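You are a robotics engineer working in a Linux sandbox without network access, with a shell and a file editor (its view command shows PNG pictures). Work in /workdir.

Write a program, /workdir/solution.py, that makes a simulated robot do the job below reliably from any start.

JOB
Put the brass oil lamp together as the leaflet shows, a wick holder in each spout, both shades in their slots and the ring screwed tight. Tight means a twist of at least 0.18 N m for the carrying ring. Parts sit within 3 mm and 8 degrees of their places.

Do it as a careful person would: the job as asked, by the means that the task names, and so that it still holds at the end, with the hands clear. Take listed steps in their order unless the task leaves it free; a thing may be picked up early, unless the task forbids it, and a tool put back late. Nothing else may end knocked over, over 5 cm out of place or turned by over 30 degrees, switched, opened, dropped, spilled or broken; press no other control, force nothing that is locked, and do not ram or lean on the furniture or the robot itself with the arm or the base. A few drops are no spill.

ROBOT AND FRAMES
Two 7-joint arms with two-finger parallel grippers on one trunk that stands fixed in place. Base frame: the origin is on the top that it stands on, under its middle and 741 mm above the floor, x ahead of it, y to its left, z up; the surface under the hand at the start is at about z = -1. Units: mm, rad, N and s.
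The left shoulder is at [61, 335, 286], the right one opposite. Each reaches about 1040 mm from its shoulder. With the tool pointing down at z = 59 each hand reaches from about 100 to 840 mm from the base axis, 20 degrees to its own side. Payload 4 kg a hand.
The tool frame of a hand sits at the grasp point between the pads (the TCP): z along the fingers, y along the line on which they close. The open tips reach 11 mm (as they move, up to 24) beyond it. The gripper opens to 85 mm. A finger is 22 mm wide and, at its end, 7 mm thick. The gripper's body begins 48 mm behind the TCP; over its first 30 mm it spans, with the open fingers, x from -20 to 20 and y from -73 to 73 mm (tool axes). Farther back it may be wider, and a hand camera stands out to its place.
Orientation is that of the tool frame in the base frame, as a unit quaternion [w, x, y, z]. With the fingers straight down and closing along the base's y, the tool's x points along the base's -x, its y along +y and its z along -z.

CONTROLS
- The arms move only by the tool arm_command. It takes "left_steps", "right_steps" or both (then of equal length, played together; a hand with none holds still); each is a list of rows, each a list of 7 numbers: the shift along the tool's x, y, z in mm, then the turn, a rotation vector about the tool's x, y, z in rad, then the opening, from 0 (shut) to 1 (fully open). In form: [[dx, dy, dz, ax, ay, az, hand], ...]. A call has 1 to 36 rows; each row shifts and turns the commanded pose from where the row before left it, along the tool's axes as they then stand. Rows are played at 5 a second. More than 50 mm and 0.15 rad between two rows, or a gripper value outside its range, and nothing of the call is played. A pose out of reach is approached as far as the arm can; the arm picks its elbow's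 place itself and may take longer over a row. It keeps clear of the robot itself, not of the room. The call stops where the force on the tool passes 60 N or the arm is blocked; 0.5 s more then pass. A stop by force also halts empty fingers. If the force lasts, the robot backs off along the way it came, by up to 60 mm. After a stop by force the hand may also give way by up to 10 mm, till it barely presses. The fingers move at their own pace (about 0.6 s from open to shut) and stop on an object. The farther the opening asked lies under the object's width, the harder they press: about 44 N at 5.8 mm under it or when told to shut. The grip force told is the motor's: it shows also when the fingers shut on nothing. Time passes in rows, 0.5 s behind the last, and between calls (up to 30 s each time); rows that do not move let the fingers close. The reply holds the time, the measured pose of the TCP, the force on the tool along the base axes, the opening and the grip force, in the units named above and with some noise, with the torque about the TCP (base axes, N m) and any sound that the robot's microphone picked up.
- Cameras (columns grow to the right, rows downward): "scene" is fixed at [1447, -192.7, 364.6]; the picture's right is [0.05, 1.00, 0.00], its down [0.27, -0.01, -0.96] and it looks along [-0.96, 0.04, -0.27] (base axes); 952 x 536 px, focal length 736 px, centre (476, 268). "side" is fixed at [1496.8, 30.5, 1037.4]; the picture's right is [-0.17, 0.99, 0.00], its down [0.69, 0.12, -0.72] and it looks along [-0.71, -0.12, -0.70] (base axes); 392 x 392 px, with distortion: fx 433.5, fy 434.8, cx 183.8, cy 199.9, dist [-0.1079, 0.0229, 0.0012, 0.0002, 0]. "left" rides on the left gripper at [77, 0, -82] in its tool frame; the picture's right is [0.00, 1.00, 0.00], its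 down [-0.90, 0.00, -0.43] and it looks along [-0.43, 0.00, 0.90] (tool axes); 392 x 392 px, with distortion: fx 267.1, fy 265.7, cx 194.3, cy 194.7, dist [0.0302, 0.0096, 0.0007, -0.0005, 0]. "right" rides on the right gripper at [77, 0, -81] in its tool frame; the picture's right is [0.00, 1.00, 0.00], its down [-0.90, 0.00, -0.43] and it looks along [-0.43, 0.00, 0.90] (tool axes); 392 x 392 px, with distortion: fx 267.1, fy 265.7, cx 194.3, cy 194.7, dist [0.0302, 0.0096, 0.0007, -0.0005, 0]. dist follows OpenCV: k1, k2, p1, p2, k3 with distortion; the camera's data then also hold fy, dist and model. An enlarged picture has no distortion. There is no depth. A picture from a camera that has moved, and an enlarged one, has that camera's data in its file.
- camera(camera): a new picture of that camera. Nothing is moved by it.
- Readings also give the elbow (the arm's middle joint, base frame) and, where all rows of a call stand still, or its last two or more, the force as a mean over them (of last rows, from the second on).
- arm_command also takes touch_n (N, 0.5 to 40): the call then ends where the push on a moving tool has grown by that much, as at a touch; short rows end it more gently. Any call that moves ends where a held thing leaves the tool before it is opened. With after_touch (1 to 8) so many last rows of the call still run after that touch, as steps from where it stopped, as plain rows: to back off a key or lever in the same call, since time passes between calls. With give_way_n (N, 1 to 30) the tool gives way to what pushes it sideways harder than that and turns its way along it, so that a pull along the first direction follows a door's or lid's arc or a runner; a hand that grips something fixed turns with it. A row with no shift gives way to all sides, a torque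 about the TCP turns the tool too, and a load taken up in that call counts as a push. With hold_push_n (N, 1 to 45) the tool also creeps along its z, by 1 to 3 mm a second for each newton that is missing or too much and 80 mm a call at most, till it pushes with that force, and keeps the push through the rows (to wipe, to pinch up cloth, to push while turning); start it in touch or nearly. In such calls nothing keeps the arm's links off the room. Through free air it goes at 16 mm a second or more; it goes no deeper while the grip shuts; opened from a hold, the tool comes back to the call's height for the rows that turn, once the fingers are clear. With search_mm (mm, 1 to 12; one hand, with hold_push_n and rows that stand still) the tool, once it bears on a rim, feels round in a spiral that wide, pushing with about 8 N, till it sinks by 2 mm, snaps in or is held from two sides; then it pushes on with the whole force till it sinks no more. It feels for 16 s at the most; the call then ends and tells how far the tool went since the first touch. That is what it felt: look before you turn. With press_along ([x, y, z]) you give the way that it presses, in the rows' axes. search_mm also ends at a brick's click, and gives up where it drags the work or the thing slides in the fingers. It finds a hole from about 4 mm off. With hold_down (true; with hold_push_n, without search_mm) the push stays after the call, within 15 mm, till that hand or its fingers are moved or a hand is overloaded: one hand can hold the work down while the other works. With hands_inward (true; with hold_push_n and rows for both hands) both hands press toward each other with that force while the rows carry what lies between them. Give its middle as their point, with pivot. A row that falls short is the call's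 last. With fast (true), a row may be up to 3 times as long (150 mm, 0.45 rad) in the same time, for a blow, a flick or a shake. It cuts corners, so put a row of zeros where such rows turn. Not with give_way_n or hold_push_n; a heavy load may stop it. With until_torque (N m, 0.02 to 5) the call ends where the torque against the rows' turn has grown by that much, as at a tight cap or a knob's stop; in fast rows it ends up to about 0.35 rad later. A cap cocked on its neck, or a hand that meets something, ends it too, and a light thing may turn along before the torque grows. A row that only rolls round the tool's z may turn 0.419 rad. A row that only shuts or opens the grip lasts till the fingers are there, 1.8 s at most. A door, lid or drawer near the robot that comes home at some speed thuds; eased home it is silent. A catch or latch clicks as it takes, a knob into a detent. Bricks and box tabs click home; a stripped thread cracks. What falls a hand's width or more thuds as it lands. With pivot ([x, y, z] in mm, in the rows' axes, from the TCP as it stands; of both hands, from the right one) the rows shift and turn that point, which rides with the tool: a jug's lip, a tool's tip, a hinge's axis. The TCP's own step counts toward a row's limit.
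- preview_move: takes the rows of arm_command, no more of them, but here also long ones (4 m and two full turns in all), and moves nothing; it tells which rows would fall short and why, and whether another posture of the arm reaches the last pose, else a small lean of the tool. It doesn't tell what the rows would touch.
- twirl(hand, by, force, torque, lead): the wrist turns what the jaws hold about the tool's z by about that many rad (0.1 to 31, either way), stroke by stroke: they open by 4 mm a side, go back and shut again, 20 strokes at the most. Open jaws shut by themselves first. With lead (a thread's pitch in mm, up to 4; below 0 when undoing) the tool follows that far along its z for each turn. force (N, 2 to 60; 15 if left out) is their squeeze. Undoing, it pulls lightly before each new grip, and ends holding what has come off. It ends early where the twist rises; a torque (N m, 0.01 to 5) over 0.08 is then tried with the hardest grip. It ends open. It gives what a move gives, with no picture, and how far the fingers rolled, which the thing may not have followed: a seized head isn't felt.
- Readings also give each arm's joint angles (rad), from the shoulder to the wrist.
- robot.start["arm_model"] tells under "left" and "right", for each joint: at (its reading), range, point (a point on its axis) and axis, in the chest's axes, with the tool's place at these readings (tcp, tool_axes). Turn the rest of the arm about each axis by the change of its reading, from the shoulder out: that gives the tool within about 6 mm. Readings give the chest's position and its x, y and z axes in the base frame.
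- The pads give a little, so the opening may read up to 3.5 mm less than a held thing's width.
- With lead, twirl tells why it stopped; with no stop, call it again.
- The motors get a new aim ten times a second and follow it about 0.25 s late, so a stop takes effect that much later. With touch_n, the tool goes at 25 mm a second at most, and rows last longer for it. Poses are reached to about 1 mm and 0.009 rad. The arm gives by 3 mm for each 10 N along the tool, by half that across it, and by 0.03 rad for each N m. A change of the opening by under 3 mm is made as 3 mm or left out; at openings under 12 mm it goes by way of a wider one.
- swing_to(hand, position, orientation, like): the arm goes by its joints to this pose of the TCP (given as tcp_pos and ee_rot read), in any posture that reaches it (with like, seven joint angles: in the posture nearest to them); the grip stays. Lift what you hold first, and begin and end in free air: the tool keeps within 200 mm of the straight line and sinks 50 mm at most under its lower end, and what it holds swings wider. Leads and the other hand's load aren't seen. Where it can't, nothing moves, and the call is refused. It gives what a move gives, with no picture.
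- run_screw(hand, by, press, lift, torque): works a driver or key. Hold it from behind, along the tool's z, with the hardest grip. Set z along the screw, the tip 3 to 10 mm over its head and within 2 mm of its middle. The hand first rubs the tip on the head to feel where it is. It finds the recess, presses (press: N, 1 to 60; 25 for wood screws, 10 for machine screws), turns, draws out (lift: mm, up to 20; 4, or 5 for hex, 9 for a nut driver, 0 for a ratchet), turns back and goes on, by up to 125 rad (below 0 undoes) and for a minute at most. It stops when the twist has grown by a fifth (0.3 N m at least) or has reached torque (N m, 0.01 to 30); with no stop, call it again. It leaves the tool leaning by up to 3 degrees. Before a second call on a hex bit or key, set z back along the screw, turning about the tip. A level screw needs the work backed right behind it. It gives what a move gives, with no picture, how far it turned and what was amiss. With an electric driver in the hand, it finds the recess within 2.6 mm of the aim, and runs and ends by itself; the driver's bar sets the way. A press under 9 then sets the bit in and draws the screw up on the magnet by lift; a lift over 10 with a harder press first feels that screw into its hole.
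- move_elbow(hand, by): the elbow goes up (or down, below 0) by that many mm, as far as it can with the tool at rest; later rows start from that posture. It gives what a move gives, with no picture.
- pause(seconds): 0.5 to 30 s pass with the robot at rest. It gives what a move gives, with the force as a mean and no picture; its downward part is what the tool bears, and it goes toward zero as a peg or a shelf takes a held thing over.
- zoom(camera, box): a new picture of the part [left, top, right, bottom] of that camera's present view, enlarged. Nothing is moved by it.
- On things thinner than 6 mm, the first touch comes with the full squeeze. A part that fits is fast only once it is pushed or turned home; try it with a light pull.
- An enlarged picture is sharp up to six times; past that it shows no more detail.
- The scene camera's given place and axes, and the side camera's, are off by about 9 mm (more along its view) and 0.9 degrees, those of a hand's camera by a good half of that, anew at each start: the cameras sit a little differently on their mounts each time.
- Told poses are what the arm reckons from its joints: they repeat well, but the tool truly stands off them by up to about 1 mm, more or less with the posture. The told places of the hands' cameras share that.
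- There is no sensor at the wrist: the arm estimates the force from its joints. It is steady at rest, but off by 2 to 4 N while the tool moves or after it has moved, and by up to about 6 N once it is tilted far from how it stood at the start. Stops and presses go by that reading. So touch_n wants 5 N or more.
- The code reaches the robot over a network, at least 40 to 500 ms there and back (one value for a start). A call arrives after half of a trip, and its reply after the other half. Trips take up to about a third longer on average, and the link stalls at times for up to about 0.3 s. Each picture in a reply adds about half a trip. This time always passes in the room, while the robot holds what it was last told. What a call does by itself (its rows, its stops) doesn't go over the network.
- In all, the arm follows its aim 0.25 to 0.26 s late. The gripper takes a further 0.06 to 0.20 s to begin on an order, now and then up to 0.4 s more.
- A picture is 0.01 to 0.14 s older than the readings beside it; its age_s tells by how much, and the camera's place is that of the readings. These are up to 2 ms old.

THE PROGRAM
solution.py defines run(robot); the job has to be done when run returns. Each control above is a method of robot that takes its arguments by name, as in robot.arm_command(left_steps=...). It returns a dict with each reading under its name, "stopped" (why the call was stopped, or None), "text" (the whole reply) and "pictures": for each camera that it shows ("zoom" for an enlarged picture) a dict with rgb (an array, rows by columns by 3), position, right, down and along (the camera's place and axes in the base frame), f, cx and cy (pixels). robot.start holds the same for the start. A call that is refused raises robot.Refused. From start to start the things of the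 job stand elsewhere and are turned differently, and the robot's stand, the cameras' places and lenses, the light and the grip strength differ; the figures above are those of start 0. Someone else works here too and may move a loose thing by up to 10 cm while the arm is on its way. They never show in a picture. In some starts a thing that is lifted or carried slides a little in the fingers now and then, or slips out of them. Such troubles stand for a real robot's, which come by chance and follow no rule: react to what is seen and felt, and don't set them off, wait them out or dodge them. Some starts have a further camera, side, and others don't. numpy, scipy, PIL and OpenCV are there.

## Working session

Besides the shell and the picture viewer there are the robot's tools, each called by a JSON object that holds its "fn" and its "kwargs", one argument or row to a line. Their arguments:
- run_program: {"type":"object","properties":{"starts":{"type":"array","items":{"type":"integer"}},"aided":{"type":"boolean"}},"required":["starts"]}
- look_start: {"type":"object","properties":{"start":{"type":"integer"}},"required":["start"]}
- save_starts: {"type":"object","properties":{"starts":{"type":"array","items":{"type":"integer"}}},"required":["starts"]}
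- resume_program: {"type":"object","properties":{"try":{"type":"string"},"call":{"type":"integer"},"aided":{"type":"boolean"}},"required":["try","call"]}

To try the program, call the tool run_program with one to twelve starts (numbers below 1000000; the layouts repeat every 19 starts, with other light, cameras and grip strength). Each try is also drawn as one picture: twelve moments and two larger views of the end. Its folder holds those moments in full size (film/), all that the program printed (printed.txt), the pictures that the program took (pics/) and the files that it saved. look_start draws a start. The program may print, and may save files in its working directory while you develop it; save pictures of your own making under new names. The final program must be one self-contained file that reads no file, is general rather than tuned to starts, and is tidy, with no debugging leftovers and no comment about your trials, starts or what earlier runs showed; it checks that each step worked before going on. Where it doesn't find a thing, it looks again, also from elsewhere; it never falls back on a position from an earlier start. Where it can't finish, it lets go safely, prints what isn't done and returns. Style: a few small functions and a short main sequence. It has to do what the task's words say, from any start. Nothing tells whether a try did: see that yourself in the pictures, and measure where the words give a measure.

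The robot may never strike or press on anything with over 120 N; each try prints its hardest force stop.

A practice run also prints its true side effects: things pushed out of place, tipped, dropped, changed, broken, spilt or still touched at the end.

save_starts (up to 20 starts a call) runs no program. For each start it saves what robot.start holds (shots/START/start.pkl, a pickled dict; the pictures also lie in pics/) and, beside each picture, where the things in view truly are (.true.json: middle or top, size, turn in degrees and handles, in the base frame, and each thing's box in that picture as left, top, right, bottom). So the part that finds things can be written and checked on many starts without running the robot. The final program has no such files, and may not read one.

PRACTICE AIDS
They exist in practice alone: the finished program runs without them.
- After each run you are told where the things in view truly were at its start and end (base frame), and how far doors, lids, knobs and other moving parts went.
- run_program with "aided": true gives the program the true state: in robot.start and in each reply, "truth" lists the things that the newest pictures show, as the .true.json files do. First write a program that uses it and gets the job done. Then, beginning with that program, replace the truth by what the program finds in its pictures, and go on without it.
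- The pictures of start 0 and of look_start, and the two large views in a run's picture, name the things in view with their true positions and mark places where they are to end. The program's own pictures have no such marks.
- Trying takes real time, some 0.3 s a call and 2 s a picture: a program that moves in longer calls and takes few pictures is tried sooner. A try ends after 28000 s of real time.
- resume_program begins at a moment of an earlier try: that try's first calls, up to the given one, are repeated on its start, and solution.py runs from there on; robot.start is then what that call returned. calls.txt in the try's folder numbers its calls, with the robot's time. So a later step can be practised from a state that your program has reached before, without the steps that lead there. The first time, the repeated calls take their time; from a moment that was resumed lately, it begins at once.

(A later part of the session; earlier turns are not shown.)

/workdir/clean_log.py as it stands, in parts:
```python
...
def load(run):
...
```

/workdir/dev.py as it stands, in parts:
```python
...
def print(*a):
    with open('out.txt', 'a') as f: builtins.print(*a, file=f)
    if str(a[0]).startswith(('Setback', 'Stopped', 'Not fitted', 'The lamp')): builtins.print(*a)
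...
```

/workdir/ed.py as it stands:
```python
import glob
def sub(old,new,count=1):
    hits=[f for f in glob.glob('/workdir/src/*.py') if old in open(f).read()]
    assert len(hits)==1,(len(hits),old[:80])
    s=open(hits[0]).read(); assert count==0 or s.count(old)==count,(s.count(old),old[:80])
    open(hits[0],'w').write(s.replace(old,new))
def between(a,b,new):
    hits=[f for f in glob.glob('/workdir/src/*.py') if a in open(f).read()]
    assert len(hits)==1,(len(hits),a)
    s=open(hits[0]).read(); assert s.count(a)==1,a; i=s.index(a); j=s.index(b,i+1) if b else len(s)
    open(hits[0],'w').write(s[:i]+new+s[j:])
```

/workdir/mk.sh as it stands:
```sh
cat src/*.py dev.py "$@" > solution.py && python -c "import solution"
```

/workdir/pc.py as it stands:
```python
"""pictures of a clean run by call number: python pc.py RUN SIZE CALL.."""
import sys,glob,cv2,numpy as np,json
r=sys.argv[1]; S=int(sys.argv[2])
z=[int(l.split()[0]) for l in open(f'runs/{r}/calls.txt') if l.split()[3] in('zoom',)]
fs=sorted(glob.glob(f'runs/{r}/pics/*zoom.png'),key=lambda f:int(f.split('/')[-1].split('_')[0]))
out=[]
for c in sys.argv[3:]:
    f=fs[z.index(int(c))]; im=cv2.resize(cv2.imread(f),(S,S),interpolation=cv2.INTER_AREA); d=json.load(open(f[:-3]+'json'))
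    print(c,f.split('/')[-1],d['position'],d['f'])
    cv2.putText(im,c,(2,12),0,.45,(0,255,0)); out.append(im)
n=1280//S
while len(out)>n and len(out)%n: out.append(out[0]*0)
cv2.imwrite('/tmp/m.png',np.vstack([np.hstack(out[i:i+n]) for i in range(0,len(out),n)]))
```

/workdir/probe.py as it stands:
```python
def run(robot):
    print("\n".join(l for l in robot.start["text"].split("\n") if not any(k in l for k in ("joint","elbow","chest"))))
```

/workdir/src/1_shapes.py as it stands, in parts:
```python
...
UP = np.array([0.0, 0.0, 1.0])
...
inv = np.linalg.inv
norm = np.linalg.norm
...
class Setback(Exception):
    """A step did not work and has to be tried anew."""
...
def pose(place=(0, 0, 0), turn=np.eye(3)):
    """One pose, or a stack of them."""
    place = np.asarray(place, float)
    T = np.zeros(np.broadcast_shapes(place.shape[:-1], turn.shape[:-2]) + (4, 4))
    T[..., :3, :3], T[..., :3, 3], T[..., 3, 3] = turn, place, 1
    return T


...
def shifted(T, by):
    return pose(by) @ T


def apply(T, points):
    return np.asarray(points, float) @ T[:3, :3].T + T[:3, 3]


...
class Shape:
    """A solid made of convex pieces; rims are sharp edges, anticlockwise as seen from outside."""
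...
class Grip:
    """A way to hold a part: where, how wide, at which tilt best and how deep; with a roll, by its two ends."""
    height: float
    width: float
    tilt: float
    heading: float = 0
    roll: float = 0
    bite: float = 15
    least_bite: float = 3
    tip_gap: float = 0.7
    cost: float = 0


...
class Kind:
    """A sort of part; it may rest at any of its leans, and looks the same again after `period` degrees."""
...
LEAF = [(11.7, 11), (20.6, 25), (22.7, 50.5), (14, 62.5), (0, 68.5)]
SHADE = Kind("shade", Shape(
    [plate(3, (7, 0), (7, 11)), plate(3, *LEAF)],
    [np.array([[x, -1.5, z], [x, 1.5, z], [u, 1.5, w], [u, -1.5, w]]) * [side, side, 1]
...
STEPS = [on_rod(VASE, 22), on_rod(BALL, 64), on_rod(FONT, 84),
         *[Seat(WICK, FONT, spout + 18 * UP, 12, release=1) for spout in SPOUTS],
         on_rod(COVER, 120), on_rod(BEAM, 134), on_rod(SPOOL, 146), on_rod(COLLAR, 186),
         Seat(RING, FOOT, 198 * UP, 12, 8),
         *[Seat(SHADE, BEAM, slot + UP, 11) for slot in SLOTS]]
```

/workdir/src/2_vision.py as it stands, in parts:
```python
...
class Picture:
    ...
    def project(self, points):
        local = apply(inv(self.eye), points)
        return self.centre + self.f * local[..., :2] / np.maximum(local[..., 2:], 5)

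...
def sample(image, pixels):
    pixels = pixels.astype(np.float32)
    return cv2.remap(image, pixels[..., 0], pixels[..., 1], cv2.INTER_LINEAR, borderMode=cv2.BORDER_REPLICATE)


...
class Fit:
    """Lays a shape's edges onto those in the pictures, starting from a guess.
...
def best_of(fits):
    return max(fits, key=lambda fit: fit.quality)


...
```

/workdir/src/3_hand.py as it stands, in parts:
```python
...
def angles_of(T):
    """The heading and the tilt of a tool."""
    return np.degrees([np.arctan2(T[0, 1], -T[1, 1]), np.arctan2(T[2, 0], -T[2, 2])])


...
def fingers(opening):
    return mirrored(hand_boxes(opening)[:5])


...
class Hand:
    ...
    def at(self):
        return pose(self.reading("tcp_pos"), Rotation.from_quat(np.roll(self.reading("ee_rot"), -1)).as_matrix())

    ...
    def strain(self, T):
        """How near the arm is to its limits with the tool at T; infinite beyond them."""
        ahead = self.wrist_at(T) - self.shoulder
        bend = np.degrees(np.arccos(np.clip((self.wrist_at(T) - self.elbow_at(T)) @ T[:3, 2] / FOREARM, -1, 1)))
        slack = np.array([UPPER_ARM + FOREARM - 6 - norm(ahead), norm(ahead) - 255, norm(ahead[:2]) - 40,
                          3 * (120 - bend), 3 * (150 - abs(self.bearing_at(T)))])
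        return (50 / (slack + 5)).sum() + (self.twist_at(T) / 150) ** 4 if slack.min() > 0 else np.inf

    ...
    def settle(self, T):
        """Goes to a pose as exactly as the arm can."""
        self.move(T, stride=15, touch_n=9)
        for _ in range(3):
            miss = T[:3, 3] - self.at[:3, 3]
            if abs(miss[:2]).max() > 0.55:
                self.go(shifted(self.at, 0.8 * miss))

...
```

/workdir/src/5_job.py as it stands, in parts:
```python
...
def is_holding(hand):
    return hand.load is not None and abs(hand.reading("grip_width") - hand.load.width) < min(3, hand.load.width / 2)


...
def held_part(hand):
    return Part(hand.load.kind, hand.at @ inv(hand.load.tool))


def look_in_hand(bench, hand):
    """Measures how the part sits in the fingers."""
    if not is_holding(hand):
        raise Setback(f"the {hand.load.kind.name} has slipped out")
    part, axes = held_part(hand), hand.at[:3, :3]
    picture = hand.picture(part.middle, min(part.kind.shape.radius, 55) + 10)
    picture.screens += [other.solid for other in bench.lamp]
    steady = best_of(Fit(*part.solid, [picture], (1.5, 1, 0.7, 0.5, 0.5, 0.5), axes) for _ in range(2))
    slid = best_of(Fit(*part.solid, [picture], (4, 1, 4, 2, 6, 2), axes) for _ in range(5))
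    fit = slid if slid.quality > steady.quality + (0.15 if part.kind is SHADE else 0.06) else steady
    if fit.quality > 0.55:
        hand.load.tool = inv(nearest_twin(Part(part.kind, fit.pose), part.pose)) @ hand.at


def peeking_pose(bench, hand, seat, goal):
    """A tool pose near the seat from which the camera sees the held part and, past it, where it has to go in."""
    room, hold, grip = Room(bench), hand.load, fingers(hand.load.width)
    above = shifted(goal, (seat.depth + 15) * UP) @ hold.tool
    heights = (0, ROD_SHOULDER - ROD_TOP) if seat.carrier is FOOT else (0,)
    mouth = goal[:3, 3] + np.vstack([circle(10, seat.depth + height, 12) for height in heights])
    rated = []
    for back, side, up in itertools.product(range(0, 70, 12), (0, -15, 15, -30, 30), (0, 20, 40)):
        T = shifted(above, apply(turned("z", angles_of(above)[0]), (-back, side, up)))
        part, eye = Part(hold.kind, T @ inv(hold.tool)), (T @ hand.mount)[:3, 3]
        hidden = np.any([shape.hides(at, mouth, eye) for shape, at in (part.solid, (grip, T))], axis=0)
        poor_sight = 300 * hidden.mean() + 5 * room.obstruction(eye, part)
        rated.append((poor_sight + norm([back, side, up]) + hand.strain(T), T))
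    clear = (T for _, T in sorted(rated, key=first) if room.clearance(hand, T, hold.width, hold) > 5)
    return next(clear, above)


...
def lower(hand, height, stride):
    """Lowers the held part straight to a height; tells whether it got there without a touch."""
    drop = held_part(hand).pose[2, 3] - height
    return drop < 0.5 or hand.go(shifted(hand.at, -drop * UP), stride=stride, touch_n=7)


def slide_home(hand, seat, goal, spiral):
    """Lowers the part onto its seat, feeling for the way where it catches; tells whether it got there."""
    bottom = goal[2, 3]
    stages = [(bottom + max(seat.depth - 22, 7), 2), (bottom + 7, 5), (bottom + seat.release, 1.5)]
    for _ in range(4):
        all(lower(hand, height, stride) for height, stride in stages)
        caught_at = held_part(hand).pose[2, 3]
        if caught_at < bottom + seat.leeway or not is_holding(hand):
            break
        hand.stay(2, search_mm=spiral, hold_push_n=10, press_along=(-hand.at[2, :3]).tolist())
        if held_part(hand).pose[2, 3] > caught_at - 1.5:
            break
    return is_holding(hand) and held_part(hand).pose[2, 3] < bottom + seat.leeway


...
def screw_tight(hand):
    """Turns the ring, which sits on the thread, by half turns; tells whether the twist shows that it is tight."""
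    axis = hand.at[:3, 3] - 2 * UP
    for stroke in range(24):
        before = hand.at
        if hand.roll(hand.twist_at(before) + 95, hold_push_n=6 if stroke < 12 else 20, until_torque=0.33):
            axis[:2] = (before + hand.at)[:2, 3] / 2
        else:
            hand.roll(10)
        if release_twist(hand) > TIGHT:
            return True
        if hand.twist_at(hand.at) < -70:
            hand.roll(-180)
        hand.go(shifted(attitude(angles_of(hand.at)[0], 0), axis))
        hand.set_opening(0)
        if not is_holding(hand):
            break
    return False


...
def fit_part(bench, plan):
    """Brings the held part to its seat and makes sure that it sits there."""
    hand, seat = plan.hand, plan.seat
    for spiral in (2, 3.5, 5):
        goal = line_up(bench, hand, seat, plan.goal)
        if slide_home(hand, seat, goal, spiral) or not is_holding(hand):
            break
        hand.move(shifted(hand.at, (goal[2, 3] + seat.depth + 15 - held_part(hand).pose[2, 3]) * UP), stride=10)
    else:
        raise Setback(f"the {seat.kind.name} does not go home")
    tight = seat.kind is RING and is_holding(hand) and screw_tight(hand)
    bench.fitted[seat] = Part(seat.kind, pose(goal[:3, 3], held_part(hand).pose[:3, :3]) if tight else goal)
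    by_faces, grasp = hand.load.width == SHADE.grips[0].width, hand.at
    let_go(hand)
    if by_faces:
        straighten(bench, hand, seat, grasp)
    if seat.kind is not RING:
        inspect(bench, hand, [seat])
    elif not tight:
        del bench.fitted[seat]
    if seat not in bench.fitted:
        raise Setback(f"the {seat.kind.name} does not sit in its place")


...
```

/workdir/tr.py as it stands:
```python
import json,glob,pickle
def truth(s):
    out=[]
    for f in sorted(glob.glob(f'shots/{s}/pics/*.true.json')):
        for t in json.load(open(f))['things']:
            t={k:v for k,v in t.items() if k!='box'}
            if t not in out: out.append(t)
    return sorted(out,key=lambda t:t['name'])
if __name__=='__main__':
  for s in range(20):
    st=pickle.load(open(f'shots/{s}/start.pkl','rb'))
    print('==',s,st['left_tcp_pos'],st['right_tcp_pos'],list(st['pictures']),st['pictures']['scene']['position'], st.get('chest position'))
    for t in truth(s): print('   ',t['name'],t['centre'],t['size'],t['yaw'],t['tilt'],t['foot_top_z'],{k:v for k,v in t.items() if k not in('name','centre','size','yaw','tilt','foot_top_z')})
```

```bash
cd /workdir && cat > cl.py <<'E'
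"""compact call list of a clean run with the hand's place at each picture: python cl.py RUN T0 T1"""
import warnings; warnings.simplefilter('ignore')
from clean_log import *
r=sys.argv[1]; L={l['call']:l for l in load(r)[0]}; last=None; pt=0
for c in (l.split() for l in open(f'runs/{r}/calls.txt')):
    n,t=int(c[0]),float(c[1])
    if float(sys.argv[2])<=t<=float(sys.argv[3]):
        if n in L:
            T=L[n]['at']; same=last is not None and norm((T-last)[:3,3])<2; last=T
            print(f"z{n}" if same else f"\nz{n} t{t:.0f} {T[:3,3].round().astype(int).tolist()}{angles_of(T).round().astype(int).tolist()} f{L[n]['f']:.0f}",end=' ')
        else: print(c[3][0]+(f'{t-pt:.0f}' if c[3][0]!='p' else ''),end=' ')
    pt=t
E
python cl.py 026_start65 215 520 | cut -c1-130; echo; python cl.py 026_start62 480 1200 | cut -c1-150
```

```text
p a3 a3 a7 a2 a2 p a2 
z176 t235 [418, -108, 85][-108, 55] f771 p p p a2 p a2 
z183 t241 [278, 216, 63][-135, 55] f614 p a1 p a2 a2 a2 p p a3 p a3 p a1 
z197 t258 [417, -105, 239][-107, 56] f932 z198 p a3 a3 a6 a2 a2 p a2 
z207 t277 [418, -105, 125][-107, 55] f1021 p p p a3 p a1 
z214 t283 [561, -257, 80][-103, 35] f314 p a1 p a3 a2 a2 p p a3 p a2 p a1 
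z228 t298 [375, -116, 240][-60, 35] f355 z229 p a2 a3 a5 a2 a2 p a2 
z238 t316 [383, -127, 161][-61, 35] f402 p p p a2 p a2 
z245 t326 [450, 57, 103][-105, 10] f597 p a1 p a3 a1 a2 p p a3 
z255 t338 [423, -90, 157][-106, 10] f848 z256 p a1 a2 a1 a1 p a2 
z264 t347 [422, -89, 206][-106, 10] f973 p p a3 s4 p p p a2 p a2 p a2 p a1 
z279 t368 [403, 96, 105][30, 10] f583 p a1 p a2 a1 a2 p p a3 p a2 
z291 t380 [447, -183, 159][15, 10] f819 z292 p a1 a2 a1 a1 a1 p a2 
z301 t390 [451, -185, 208][15, 9] f950 p p a3 s3 p p p a2 p a1 p a1 p a1 p a2 
z318 t410 [284, -245, 104][-30, 10] f600 p a1 p a3 a2 a2 p p a3 
z328 t422 [334, -136, 157][-46, 10] f847 z329 p a1 a2 a2 a1 p a2 
z337 t432 [334, -136, 205][-46, 10] f975 p p a3 s4 p p p a3 p a2 p a2 p a2 p a2 p a1 
z356 t454 [100, 6, 102][-165, 20] f585 p p a3 p a1 a2 
z363 t460 [100, 5, 361][-165, 20] f271 z364 z365 p p a2 p a3 p a1 a1 
z374 t470 [231, 2, 361][63, 15] f271 z375 z376 p p a3 p a1 a1 
z383 t477 [72, 127, 362][88, 15] f271 z384 z385 p p p a3 p a2 p a2 p a1 m1 
z397 t491 [123, -1, 90][180, 40] f586 p a1 p a3 a1 a2 p p a2 p a2 p a2 p a1 
z413 t507 [404, -249, 157][120, 39] f823 z414 p a2 a2 a1 a1 p a2 
z422 t517 [411, -264, 190][120, 40] f948 p p a2 p 


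z346 t480 [403, -51, 360][-135, 60] f1076 z347 p p p a3 p a2 p a1 
z356 t492 [328, -18, 90][-90, 30] f547 p a1 p a3 a3 a2 p p a3 p a3 p a1 
z370 t510 [350, -367, 247][-63, 30] f710 z371 p a2 a4 a3 a2 a1 p a2 
z380 t527 [336, -381, 208][-62, 30] f844 p p a3 s6 p p p a3 p a2 p a2 p a1 
z395 t548 [465, -221, 96][-66, 24] f290 p a2 p a3 a1 a3 p p a3 p a2 p a2 
z409 t566 [393, -422, 252][-153, 25] f393 z410 p a2 a1 a4 a3 a2 a2 p a2 
z420 t584 [379, -394, 230][-153, 25] f433 p p p a2 p a2 p a1 
z429 t592 [385, -176, 117][-90, 20] f550 p a1 p a3 a1 a2 p p a3 p a2 
z441 t606 [352, -381, 272][-93, 20] f712 z442 p a2 a1 a1 a4 a2 a2 a1 p a2 
z453 t623 [352, -383, 264][-93, 20] f847 p p a3 s6 p p p a2 p a2 p a2 p a2 p a2 
z470 t647 [101, -177, 92][-75, 30] f636 p a2 p a3 a2 a2 p p a3 p p p p p p p p p p p p p p a3 p a4 p a2 
z499 t674 [239, -205, 46][-75, 30] f971 p a1 a2 a1 p a2 p p a2 p a2 a2 
z512 t689 [231, -176, 358][-75, 30] f271 z513 z514 p p p a4 p a1 
z521 t699 [232, -176, 92][-75, 30] f634 p a1 p a4 a1 a2 p p a3 p a2 
z533 t713 [326, -392, 251][-63, 30] f971 z534 p a2 a3 a1 a2 a2 p a2 
z543 t727 [336, -379, 275][-63, 30] f1057 m3 p p p p p a3 s8 p p p a3 p a2 p a2 p a2 p a1 m2 
z565 t758 [281, 90, 74][79, 51] f509 p a1 p a3 a2 a2 p p a2 p a2 p a2 p a1 
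z581 t775 [389, -55, 58][60, -50] f624 p a1 a3 a1 p a2 p p a2 p a2 s7 p p p a3 p a2 p a2 
z602 t804 [378, -71, 130][-30, 0] f529 p a1 p a3 a1 a2 p p a3 p a2 p a2 
z616 t821 [350, -430, 279][27, 0] f657 z617 p a2 a1 a1 a1 a2 a2 a4 a1 a3 a4 a1 a2 a5 a1 a3 a3 a1 a1 a6 a1 a3 a3 a1 a1 a6 a1 a3 a3 a1 a2 a7 a1 a3 a3 a1
z696 t985 [310, 75, 362][58, 15] f1037 p p a3 p a1 a1 
z703 t991 [152, 202, 361][81, 15] f1061 p p a3 p a1 a1 
z710 t997 [64, 20, 361][90, 14] f980 p p a3 p a2 a1 
z717 t1017 [355, 19, 361][50, 15] f1043 p p a3 p a2 a1 
z724 t1023 [198, 147, 362][74, 15] f1060 p p a3 p a1 a1 
z731 t1029 [109, -37, 361][81, 14] f973 p p p a3 p a2 p a1 
z740 t1049 [179, 79, 138][128, 0] f465 p a1 p a2 a1 a2 p p a2 p a2 p a2 p a1 
z756 t1066 [423, -392, 219][27, 0] f532 z757 p a1 a1 a2 a1 a2 a1 p a2 
z767 t1079 [418, -380, 268][26, 0] f671 p p a3 p a1 a2 
z774 t1086 [481, -411, 360][-11, 15] f1057 m3 p p p a4 p a2 p a2 
z784 t1099 [225, 18, 139][-51, -5] f463 p a2 p a3 a1 a2 p p a2 p a2 p a2 p a1 
z800 t1117 [277, -449, 218][27, -5] f527 z801 p a1 a2 a2 a1 p a2 
z809 t1127 [293, -441, 268][26, -5] f665 p p a3 p a1 a2 
z816 t1135 [481, -411, 361][-11, 15] f1141 z817 z818 z819 z820 z821 z822 s6 
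```

```bash
cd /workdir && python cl.py 026_start65 517 1130 | grep -v f271 | cut -c1-110 | head -40
```

```text
p p a2 p a2 p a2 p a1 a1 
z433 t526 [532, -164, 360][19, 15] f1607 p p a3 p a1 a1 
z440 t532 [374, -38, 361][43, 15] f1607 p p a3 p a1 a1 
z447 t537 [286, -221, 361][26, 15] f1603 p p a3 p a1 a1 
z454 t544 [482, -265, 361][9, 15] f1601 p p a3 p a1 a1 
z461 t550 [483, -63, 361][33, 15] f1611 p p a3 p a1 a1 
z468 t556 [286, -108, 361][45, 15] f1599 p p a3 p a1 a1 
z475 t562 [372, -291, 361][7, 15] f1597 a1 z477 z478 z479 z480 p p a3 p a1 a1 
z487 t572 [637, -325, 362][1, 15] f1476 p p a3 p a1 a1 
z494 t578 [479, -199, 361][17, 15] f1404 p p a3 p a1 a1 
z501 t584 [390, -380, 361][-9, 15] f1338 p p p a3 p a2 p a2 p a1 
z512 t602 [535, -277, 77][62, -45] f547 p a1 p a3 a1 a3 p p a2 p a2 p a2 p a1 
z528 t619 [413, -262, 148][104, 45] f801 z529 p a2 a2 a1 a2 p a2 
z537 t629 [404, -284, 179][104, 45] f936 m3 z539 z540 z541 z542 p p a2 p a2 p a2 p a1 a1 
z553 t644 [530, -163, 361][19, 15] f1603 z554 p p a3 p a1 a1 
z561 t651 [374, -37, 361][43, 15] f1595 z562 p p a3 p a1 a1 
z569 t657 [285, -220, 362][26, 15] f1587 z570 p p a3 p a1 a1 
z577 t664 [482, -265, 361][9, 15] f1601 z578 p p a3 p a1 a1 
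z585 t670 [483, -63, 361][32, 15] f1599 z586 p p a3 p a1 a1 
z593 t677 [286, -107, 361][45, 15] f1607 z594 p p a3 p a1 a1 
z601 t684 [371, -290, 361][7, 15] f1609 z602 s3 p a4 
z640 t725 [512, -33, 360][33, 15] f1454 p p a3 p a1 a1 
z647 t730 [354, 94, 361][55, 15] f1449 p p a3 p a1 a1 
z654 t735 [265, -89, 362][50, 15] f1340 p p a2 p a1 a1 
z661 t747 [321, 175, 362][63, 15] f1427 p p p p p p p p p p a2 p a1 a1 
z676 t754 [76, 119, 362][88, 15] f1366 p p a3 p a1 a1 
z683 t759 [273, 73, 362][63, 15] f1366 p p p a3 p a2 p a2 p a1 
z694 t777 [166, 162, 91][-146, -21] f576 p a1 p a3 a1 a2 p p a2 p a2 p a2 p a7 p a2 p a1 
z714 t802 [397, -93, 190][-29, 70] f844 z715 p a2 a1 a1 a1 a2 a2 a1 p a2 
z726 t815 [352, -66, 160][-29, 69] f947 p p a3 p a1 s8 p p p a3 p a1 p a2 p a2 p a2 
z745 t868 [362, -31, 93][-72, 6] f605 p a1 p a3 a1 a2 p p a3 p a3 m2 p a2 
z760 t886 [560, -131, 40][-90, 4] f872 p a1 a2 a1 p a2 p p a2 p a2 s4 p p a2 p a2 p a2 a1 
z781 t909 [690, -132, 362][18, 15] f1469 p p a3 p a1 a1 
z788 t914 [531, -6, 361][35, 15] f1424 p p a3 p a1 a1 
z795 t920 [442, -188, 360][21, 15] f1325 p p p a3 p a2 p a2 m2 p a1 
z807 t940 [562, -198, 57][90, 60] f580 p a1 p a3 a1 a2 p p a2 p a2 p a2 p a2 p a1 
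z825 t957 [342, -131, 156][105, -30] f836 z826 p a1 a1 a2 a1 a1 a1 p a2 
z836 t968 [333, -102, 197][105, -30] f932 p p a3 s5 p p p a3 p a2 p a2 p a1 
z851 t987 [505, -10, 67][-60, 50] f548 p a1 p a2 a2 a2 p p a4 p a1 
z863 t1001 [418, -105, 239][-92, 50] f717 z864 p a3 a3 a3 a2 a1 p a2 
```

```bash
cd /workdir && python pc.py 026_start65 160 356 397 413 414 422 487 512 528 529 537 539 540 694 714 715 726 745 760 807 825 826 836 >/dev/null
```

```text
(no output)
```

View /tmp/m.png

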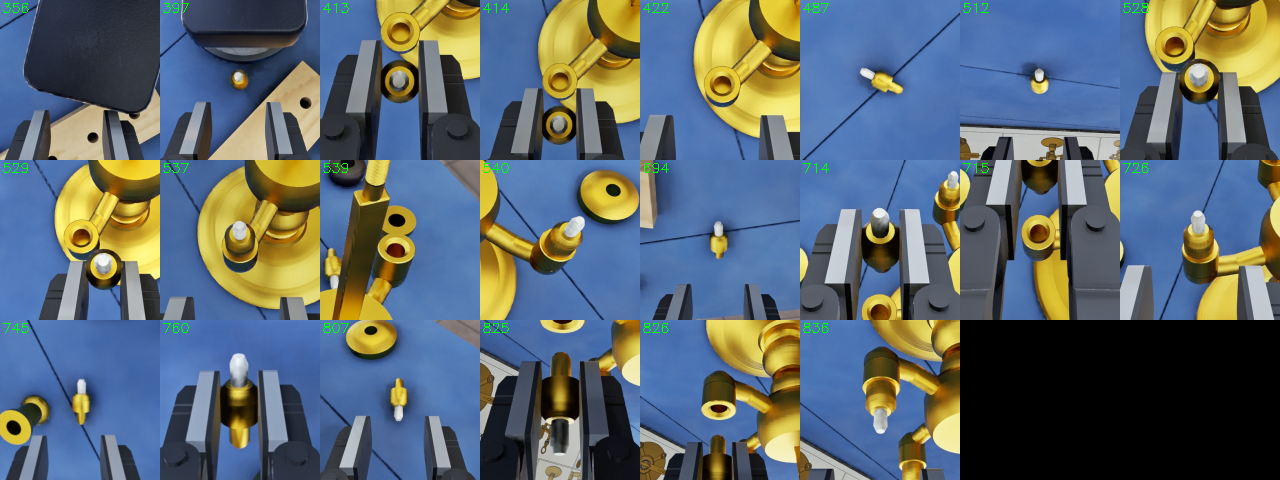

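```bash
cd /workdir && cp probe.py solution.py
```

```text
(no output)
```

{"fn": "resume_program", "kwargs": {
  "try": "026_start65",
  "call": 418
}}

```text
start 65: the program ran to its end; ended at 513 s after 0 calls; force stops 0; side effects: lamp font is still touched; lamp wick1 is still touched; picture: runs/030_start65/film.png
truly, at the start (base frame, mm): lamp foot middle [402.0, -162.0, 96.0], turned 32.0 degrees; vase turning middle [278.0, -62.0, 12.0], turned -128.0 degrees; ball turning middle [236.0, 174.0, 1.0], turned 150.0 degrees; oil font middle [548.0, -296.0, 9.0], turned 167.0 degrees; wick holder middle [448.0, 46.0, 10.0], turned -101.0 degrees; wick holder middle [73.0, -4.0, 10.0], turned -162.0 degrees; wick holder middle [415.0, 104.0, 10.0], turned -1.0 degrees; wick holder middle [293.0, -251.0, 10.0], turned 12.0 degrees; font cover middle [533.0, -58.0, -2.0], turned -14.0 degrees; shade arm middle [682.0, -465.0, -3.0], turned -29.0 degrees; lamp shade middle [230.0, 23.0, 31.0], turned 116.0 degrees; lamp shade middle [198.0, 88.0, 31.0], turned 116.0 degrees; spool turning middle [420.0, -3.0, 11.0], turned -171.0 degrees; wooden collar middle [371.0, 79.0, -3.0], turned -60.0 degrees; carrying ring middle [295.0, 123.0, -1.0], turned -29.0 degrees; oil lamp leaflet middle [349.0, -548.0, 124.0], turned 142.0 degrees
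truly, at the end (base frame, mm): lamp foot middle [402.0, -162.0, 96.0], turned 31.0 degrees; vase turning middle [402.0, -162.0, 34.0], turned -101.0 degrees; ball turning middle [402.0, -163.0, 65.0], turned 178.0 degrees; oil font middle [403.0, -162.0, 93.0], turned -150.0 degrees; wick holder middle [419.0, -103.0, 113.0], turned -100.0 degrees; wick holder middle [386.0, -222.0, 112.0], turned 137.0 degrees; wick holder middle [462.0, -179.0, 112.0], turned -17.0 degrees; wick holder middle [342.0, -146.0, 112.0], turned -5.0 degrees; font cover middle [533.0, -58.0, -2.0], turned -14.0 degrees; shade arm middle [682.0, -465.0, -3.0], turned -29.0 degrees; lamp shade middle [230.0, 23.0, 31.0], turned 116.0 degrees; lamp shade middle [198.0, 88.0, 31.0], turned 116.0 degrees; spool turning middle [420.0, -3.0, 11.0], turned -171.0 degrees; wooden collar middle [371.0, 79.0, -3.0], turned -60.0 degrees; carrying ring middle [295.0, 123.0, -1.0], turned -29.0 degrees; oil lamp leaflet middle [349.0, -548.0, 124.0], turned 142.0 degrees
t: 513.1
left_tcp_pos: [379.8, 559.9, 379.4]
left_ee_rot: [-0.001, 0.966, 0.26, -0.001]
left_ft_force: [1.0, -1.6, 0.5]
left_moment: [0.42, 0.25, -0.1]
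left_grip_width: 27.6
left_grip_force: 0.0
right_tcp_pos: [390.3, -229.4, 129.8]
right_ee_rot: [-0.295, 0.47, 0.813, 0.175]
right_ft_force: [0.3, -0.1, 4.3]
right_moment: [-0.05, -0.13, 0.2]
right_grip_width: 14.7
right_grip_force: 33.6
```

```bash
cd /workdir
python - <<'E'
import sys; sys.path.insert(0,'/workdir')
from ed import *
sub('''SHADE = Kind("shade", Shape(
''','''LEAF_CORNERS = np.array([(20.6, 0, 25), (22.7, 0, 50.5), (0, 0, 68.5), (-14, 0, 62.5)])
SHADE = Kind("shade", Shape(
''')
sub("spout + 18 * UP, 12, release=1)","spout + 18 * UP, 12, release=3.5)")
sub("slot + UP, 11) for slot","slot + UP, 11, release=-4) for slot")
sub('''    width: float
    cost: float = 0


class Room:''','''    width: float
    cost: float = 0

    def is_on_shade_faces(self):
        return self.width == SHADE.grips[0].width


class Room:''')
sub('''def look_in_hand(bench, hand):
    """Measures how the part sits in the fingers."""
    if not is_holding(hand):
        raise Setback(f"the {hand.load.kind.name} has slipped out")
''','''def track_shade(hand):
    """Measures how far a shade has slid between the pads; seen edge on, it shows only a step at each corner."""
    picture, shade = hand.picture(held_part(hand).middle, 50), inv(hand.load.tool)
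    shade[1, 3] = 0
    slides = np.mgrid[-4:4:0.25, 0:1, -25:25:0.25].reshape(3, -1).T
    corners = apply(hand.at @ shade, LEAF_CORNERS * [np.sign(shade[0, 0]), 1, 1] + slides[:, None])
    steps = norm(np.gradient(cv2.GaussianBlur(picture.tones, (0, 0), 2), axis=0), axis=2)
    scores = np.sqrt(sample(steps, picture.project(corners))).sum(1)
    hand.load.tool = inv(shade @ pose(slides[np.argmax(scores - 0.05 * slides[:, 0] ** 2 - 0.015 * abs(slides[:, 2]))]))


def look_in_hand(bench, hand):
    """Measures how the part sits in the fingers."""
    if not is_holding(hand):
        raise Setback(f"the {hand.load.kind.name} has slipped out")
    if hand.load.is_on_shade_faces():
        track_shade(hand)
        return
''')
sub('''    slid = best_of(Fit(*part.solid, [picture], (4, 1, 4, 2, 6, 2), axes) for _ in range(5))
    fit = slid if slid.quality > steady.quality + (0.15 if part.kind is SHADE else 0.06) else steady
''','''    slid = best_of(Fit(part.kind.shape, shifted(part.pose, -sag * UP), [picture], (4, 1, 4, 2, 6, 2), axes)
                   for sag in (0, 0, 0, 0, 7, 14, 21))
    fit = slid if slid.quality > steady.quality + 0.06 else steady
''')
sub("(0, -15, 15, -30, 30), (0, 20, 40)):","(0, -15, 15, -30, 30), (0, 10, 25, 40)):")
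sub("norm([back, side, up]) + hand.strain(T)","norm([back, side]) + abs(up - 10) + hand.strain(T)")
sub('''    for _ in range(4):
        all(lower(hand, height, stride) for height, stride in stages)
        caught_at = held_part(hand).pose[2, 3]
        if caught_at < bottom + seat.leeway or not is_holding(hand):
            break
''','''    for _ in range(5):
        all(lower(hand, height, stride) for height, stride in stages)
        if hand.load.is_on_shade_faces():
            track_shade(hand)
        caught_at = held_part(hand).pose[2, 3]
        if caught_at < bottom + seat.leeway or not is_holding(hand):
            return is_holding(hand)
''')
sub('''    return is_holding(hand) and held_part(hand).pose[2, 3] < bottom + seat.leeway
''','''    return False
''')
sub("hand.load.width == SHADE.grips[0].width, hand.at","hand.load.is_on_shade_faces(), hand.at")
E
sh mk.sh; awk 'length>120' src/*.py; sed -n '/^def slide_home/,/^def straighten/p' src/5_job.py; tail -n +81 dev.py; cat mock.py | head -90
```

```text
def slide_home(hand, seat, goal, spiral):
    """Lowers the part onto its seat, feeling for the way where it catches; tells whether it got there."""
    bottom = goal[2, 3]
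    stages = [(bottom + max(seat.depth - 22, 7), 2), (bottom + 7, 5), (bottom + seat.release, 1.5)]
    for _ in range(5):
        all(lower(hand, height, stride) for height, stride in stages)
        if hand.load.is_on_shade_faces():
            track_shade(hand)
        caught_at = held_part(hand).pose[2, 3]
        if caught_at < bottom + seat.leeway or not is_holding(hand):
            return is_holding(hand)
        hand.stay(2, search_mm=spiral, hold_push_n=10, press_along=(-hand.at[2, :3]).tolist())
        if held_part(hand).pose[2, 3] > caught_at - 1.5:
            break
    return False


def straighten(bench, hand, seat, grasp):
hook('look_at_seat', before=lambda b, h, seat: b.goal(seat), after=lambda r, s, b, h, seat: print('   seat', show(b.goal(seat)), 'moved', (b.goal(seat) - s)[:2, 3], round(angle_between(s, b.goal(seat)), 1), nearest_truth(h, b.carrier(seat)), quals()))
hook('slide_home', after=lambda r, s, hand, seat, goal, sp: print('   home', r, (held_part(hand).pose - goal)[:3, 3]))
"""Crude offline robot for smoke tests: python mock.py START [events]; events like drop:3 move:2 (n-th grip)"""
import os,sys; os.environ['OPENBLAS_NUM_THREADS']='1'
import pickle,numpy as np,cv2
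sys.path.insert(0,'/workdir'); os.chdir('/workdir')
from tr import truth
import solution as S
from solution import *
NAMES=dict(foot=FOOT,vase=VASE,ball=BALL,wick=WICK,cover=COVER,arm=BEAM,spool=SPOOL,collar=COLLAR,ring=RING)
BAR_TOP=oblong(9.8,5.8,191.5); RODM=Shape([np.vstack([BAR_TOP,BAR_TOP-50*UP]),PIN],ROD.rims)
class Mock:
    class Refused(Exception): pass
    def __init__(s,n,events=()):
        s.start=pickle.load(open(f'/workdir/shots/{n}/start.pkl','rb')); s.parts=[]; s.events=events; s.grips=0; s.t=0; s.turn=0
        tr=truth(n); s.table=[t for t in tr if 'foot' in t['name']][0]['centre'][2]-105
        for t in tr:
            k=FONT if t['name']=='oil font' else SHADE if t['name']=='lamp shade' else next((v for a,v in NAMES.items() if a in t['name'].split() and 'board' not in t['name']),None)
            if k: s.parts.append(Part(k,pose(t['centre'])@turned('z',t['yaw'])@turned('x',min(k.leans,key=lambda l:abs(l-t['tilt'])))).set_on(s.table))
        s.T={};s.w={};s.mount={};s.held={}
        for h in('left','right'):
            H=Hand(s,h); s.T[h]=H.at; s.mount[h]=H.mount; s.w[h]=85; s.held[h]=None
        s.foot=next(p for p in s.parts if p.kind is FOOT)
    def reply(s,stopped=None,mz=0):
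        s.t+=1; r=dict(t=s.t,stopped=stopped,text=stopped or '',pictures={})
        for h,T in s.T.items():
            r.update({h+'_tcp_pos':T[:3,3].tolist(),h+'_ee_rot':np.roll(Rotation.from_matrix(T[:3,:3]).as_quat(),1).tolist(),h+'_ft_force':[0,0,0],h+'_moment':[0,0,.4*(s.turn>1500 and s.held[h] is not None)],h+'_grip_width':s.w[h],h+'_grip_force':30,h+'_joint angles':[0]*7,h+'_elbow':[0,0,700]})
        return r
    def floor(s,p):
        d=norm((p.pose-s.foot.pose)[:2,3])
        z={WICK:102,SHADE:135}.get(p.kind)
        if z and 55<d<80: return s.table+z
        if d<4: return s.table+next(q.place[2] for q in STEPS if q.kind is p.kind)+4*(p.kind is RING and s.turn<100)
        return Part(p.kind,p.pose).set_on(s.table).pose[2,3]
    def put(s,h,T):
        s.T[h]=T
        if s.held[h]: s.held[h][0].pose=T@s.held[h][1]
    def arm_command(s,**k):
        h='left' if 'left_steps' in k else 'right'; assert len(k[h+'_steps'])<=36
        for r in k[h+'_steps']:
            assert norm(r[:3])<=50 and norm(r[3:6])<=(.419 if not any(r[:5]) else .15) and 0<=r[6]<=1 and all(isinstance(x,(int,float)) for x in r),r
            s.put(h,s.T[h]@pose(r[:3],Rotation.from_rotvec(r[3:6]).as_matrix())); w=r[6]*85
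            if s.held[h]:
                p=s.held[h][0]
                if w>s.w[h]+1: p.pose[2,3]=s.floor(p); s.held[h]=None
                elif (f'drop:{s.grips}' in s.events or 'drop:'+p.kind.name in s.events) and s.T[h][2,3]>130:
                    s.events=[e for e in s.events if e!='drop:'+p.kind.name]
                    p.pose=Part(p.kind,pose((500,-100,0))@eval(os.environ.get('DROP','turned("x",p.kind.leans[:2][-1])'))).set_on(s.table).pose; s.held[h]=None; s.w[h]=0; return s.reply('the held thing left the tool')
                elif p.pose[2,3]<s.floor(p)-1 and 'touch_n' in k: return s.reply('touch')
                elif 'until_torque' in k:
                    s.turn+=np.degrees(r[5])
                    if s.turn>1500: return s.reply('the torque grew')
            elif 'touch_n' in k and s.T[h][2,3]-tip_depth(0)<s.table and w<1: return s.reply('touch')
            elif w<1 and s.w[h]>1:
                p=min(s.parts,key=lambda p:norm(p.middle-s.T[h][:3,3]))
                if norm(p.middle-s.T[h][:3,3])<40:
                    s.grips+=1; s.held[h]=p,inv(s.T[h])@p.pose; y=np.ptp(apply(s.held[h][1],p.kind.shape.corners)[:,1])
                    s.w[h]=min((g.width for g in p.kind.grips),key=lambda g:abs(g-y+2))
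                    if f'move:{s.grips}' in s.events:
                        for q in s.parts:
                            if q.kind is BALL: q.pose=shifted(q.pose,(0,70,0))
                    if f'lamp:{s.grips}' in s.events:
                        for q in [q for q in s.parts if q.pose[2,3]>15 and q is not p]+[s.foot]: q.pose=shifted(q.pose,(40,50,0))
            if not s.held[h]: s.w[h]=w
        return s.reply()
    def preview_move(s,**k):
        assert len(list(k.values())[0])<=36
        return dict(text='every row is in reach')
    def swing_to(s,hand,position,orientation,like): s.put(hand,pose(position,Rotation.from_quat(np.roll(orientation,-1)).as_matrix())); return s.reply()
    def move_elbow(s,**k): return s.reply()
    def pause(s,**k): return s.reply()
    def zoom(s,camera,box):
        z=640/(box[2]-box[0]); L=s.start['pictures'][camera]
        d=dict(rgb=np.zeros((640,640,3),np.uint8),f=L['f']*z,cx=(L['cx']-box[0])*z,cy=(L['cy']-box[1])*z); im=d['rgb']; im[:]=(60,100,180)
        p=Picture(d,s.T[camera]@s.mount[camera]); e=p.eye[:3,3]
        items=[(q.kind.shape,q.pose,(70,66,66) if q.kind is COLLAR else (255,215,40) if q.kind is FOOT else (170+KINDS.index(q.kind)%3*25,125+KINDS.index(q.kind)%3*25,40)) for i,q in enumerate(s.parts)]+[(RODM,s.foot.pose,(170,130,30))]
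        items.sort(key=lambda a:a[1][2,3]+189*(a[0] is RODM))
        items+=[(PAD_STRIPES,s.T[camera],(150,150,150))]*(s.w[camera]>84)
        px=lambda P:np.round(p.project(P)*16).astype(np.int32)
        for sh,T,c in items:
            for piece in sh.pieces: cv2.fillConvexPoly(im,cv2.convexHull(px(apply(T,piece))),(230,230,230) if piece is COTTON.pieces[0] else c,shift=4)
            for i,r in enumerate(sh.rims):
                r=apply(T,r)
                if np.cross(r[1]-r[0],r[2]-r[1])@(e-r[0])>0:
                    m=np.zeros((640,640),np.uint8); cv2.fillConvexPoly(m,px(r),1,shift=4); im[m>0]=im[m>0]*(.8-.05*(i%4))
        return dict(pictures=dict(zoom=d))
if __name__=='__main__':
    m=Mock(int(sys.argv[1]),sys.argv[2:]); os.makedirs(f'/tmp/mock{sys.argv[1]}',exist_ok=True); os.chdir(f'/tmp/mock{sys.argv[1]}')
    if os.path.exists('out.txt'): os.remove('out.txt')
    S.run(m)
```

```bash
cd /workdir && python - <<'E'
import sys; sys.path.insert(0,'/workdir')
from ed import *
sub('''            miss = T[:3, 3] - self.at[:3, 3]
            if abs(miss[:2]).max() > 0.55:
''','''            miss = (T - self.at)[:3, 3] * [1, 1, 0]
            if abs(miss).max() > 0.55:
''')
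E
echo "hook('track_shade', before=lambda hand: hand.load.tool, after=lambda r, s, hand: _inhand(r, s, None, hand))" >> dev.py; sh mk.sh; (timeout 560 python mock.py 1005 | tail -5); grep -n -E "Traceback|hook error" /tmp/mock1005/out.txt | head; tail -3 /tmp/mock1005/out.txt | cut -c1-200
```

```text
The lamp is put together.
#742 t363 swing r [ 380. -560.  380.] [-30.   0. 180.] w 85.0 F [0, 0, 0] Mz 0.0 q [0 0 0 0 0 0 0] 
The lamp is put together.
real 191 cpu 193
```

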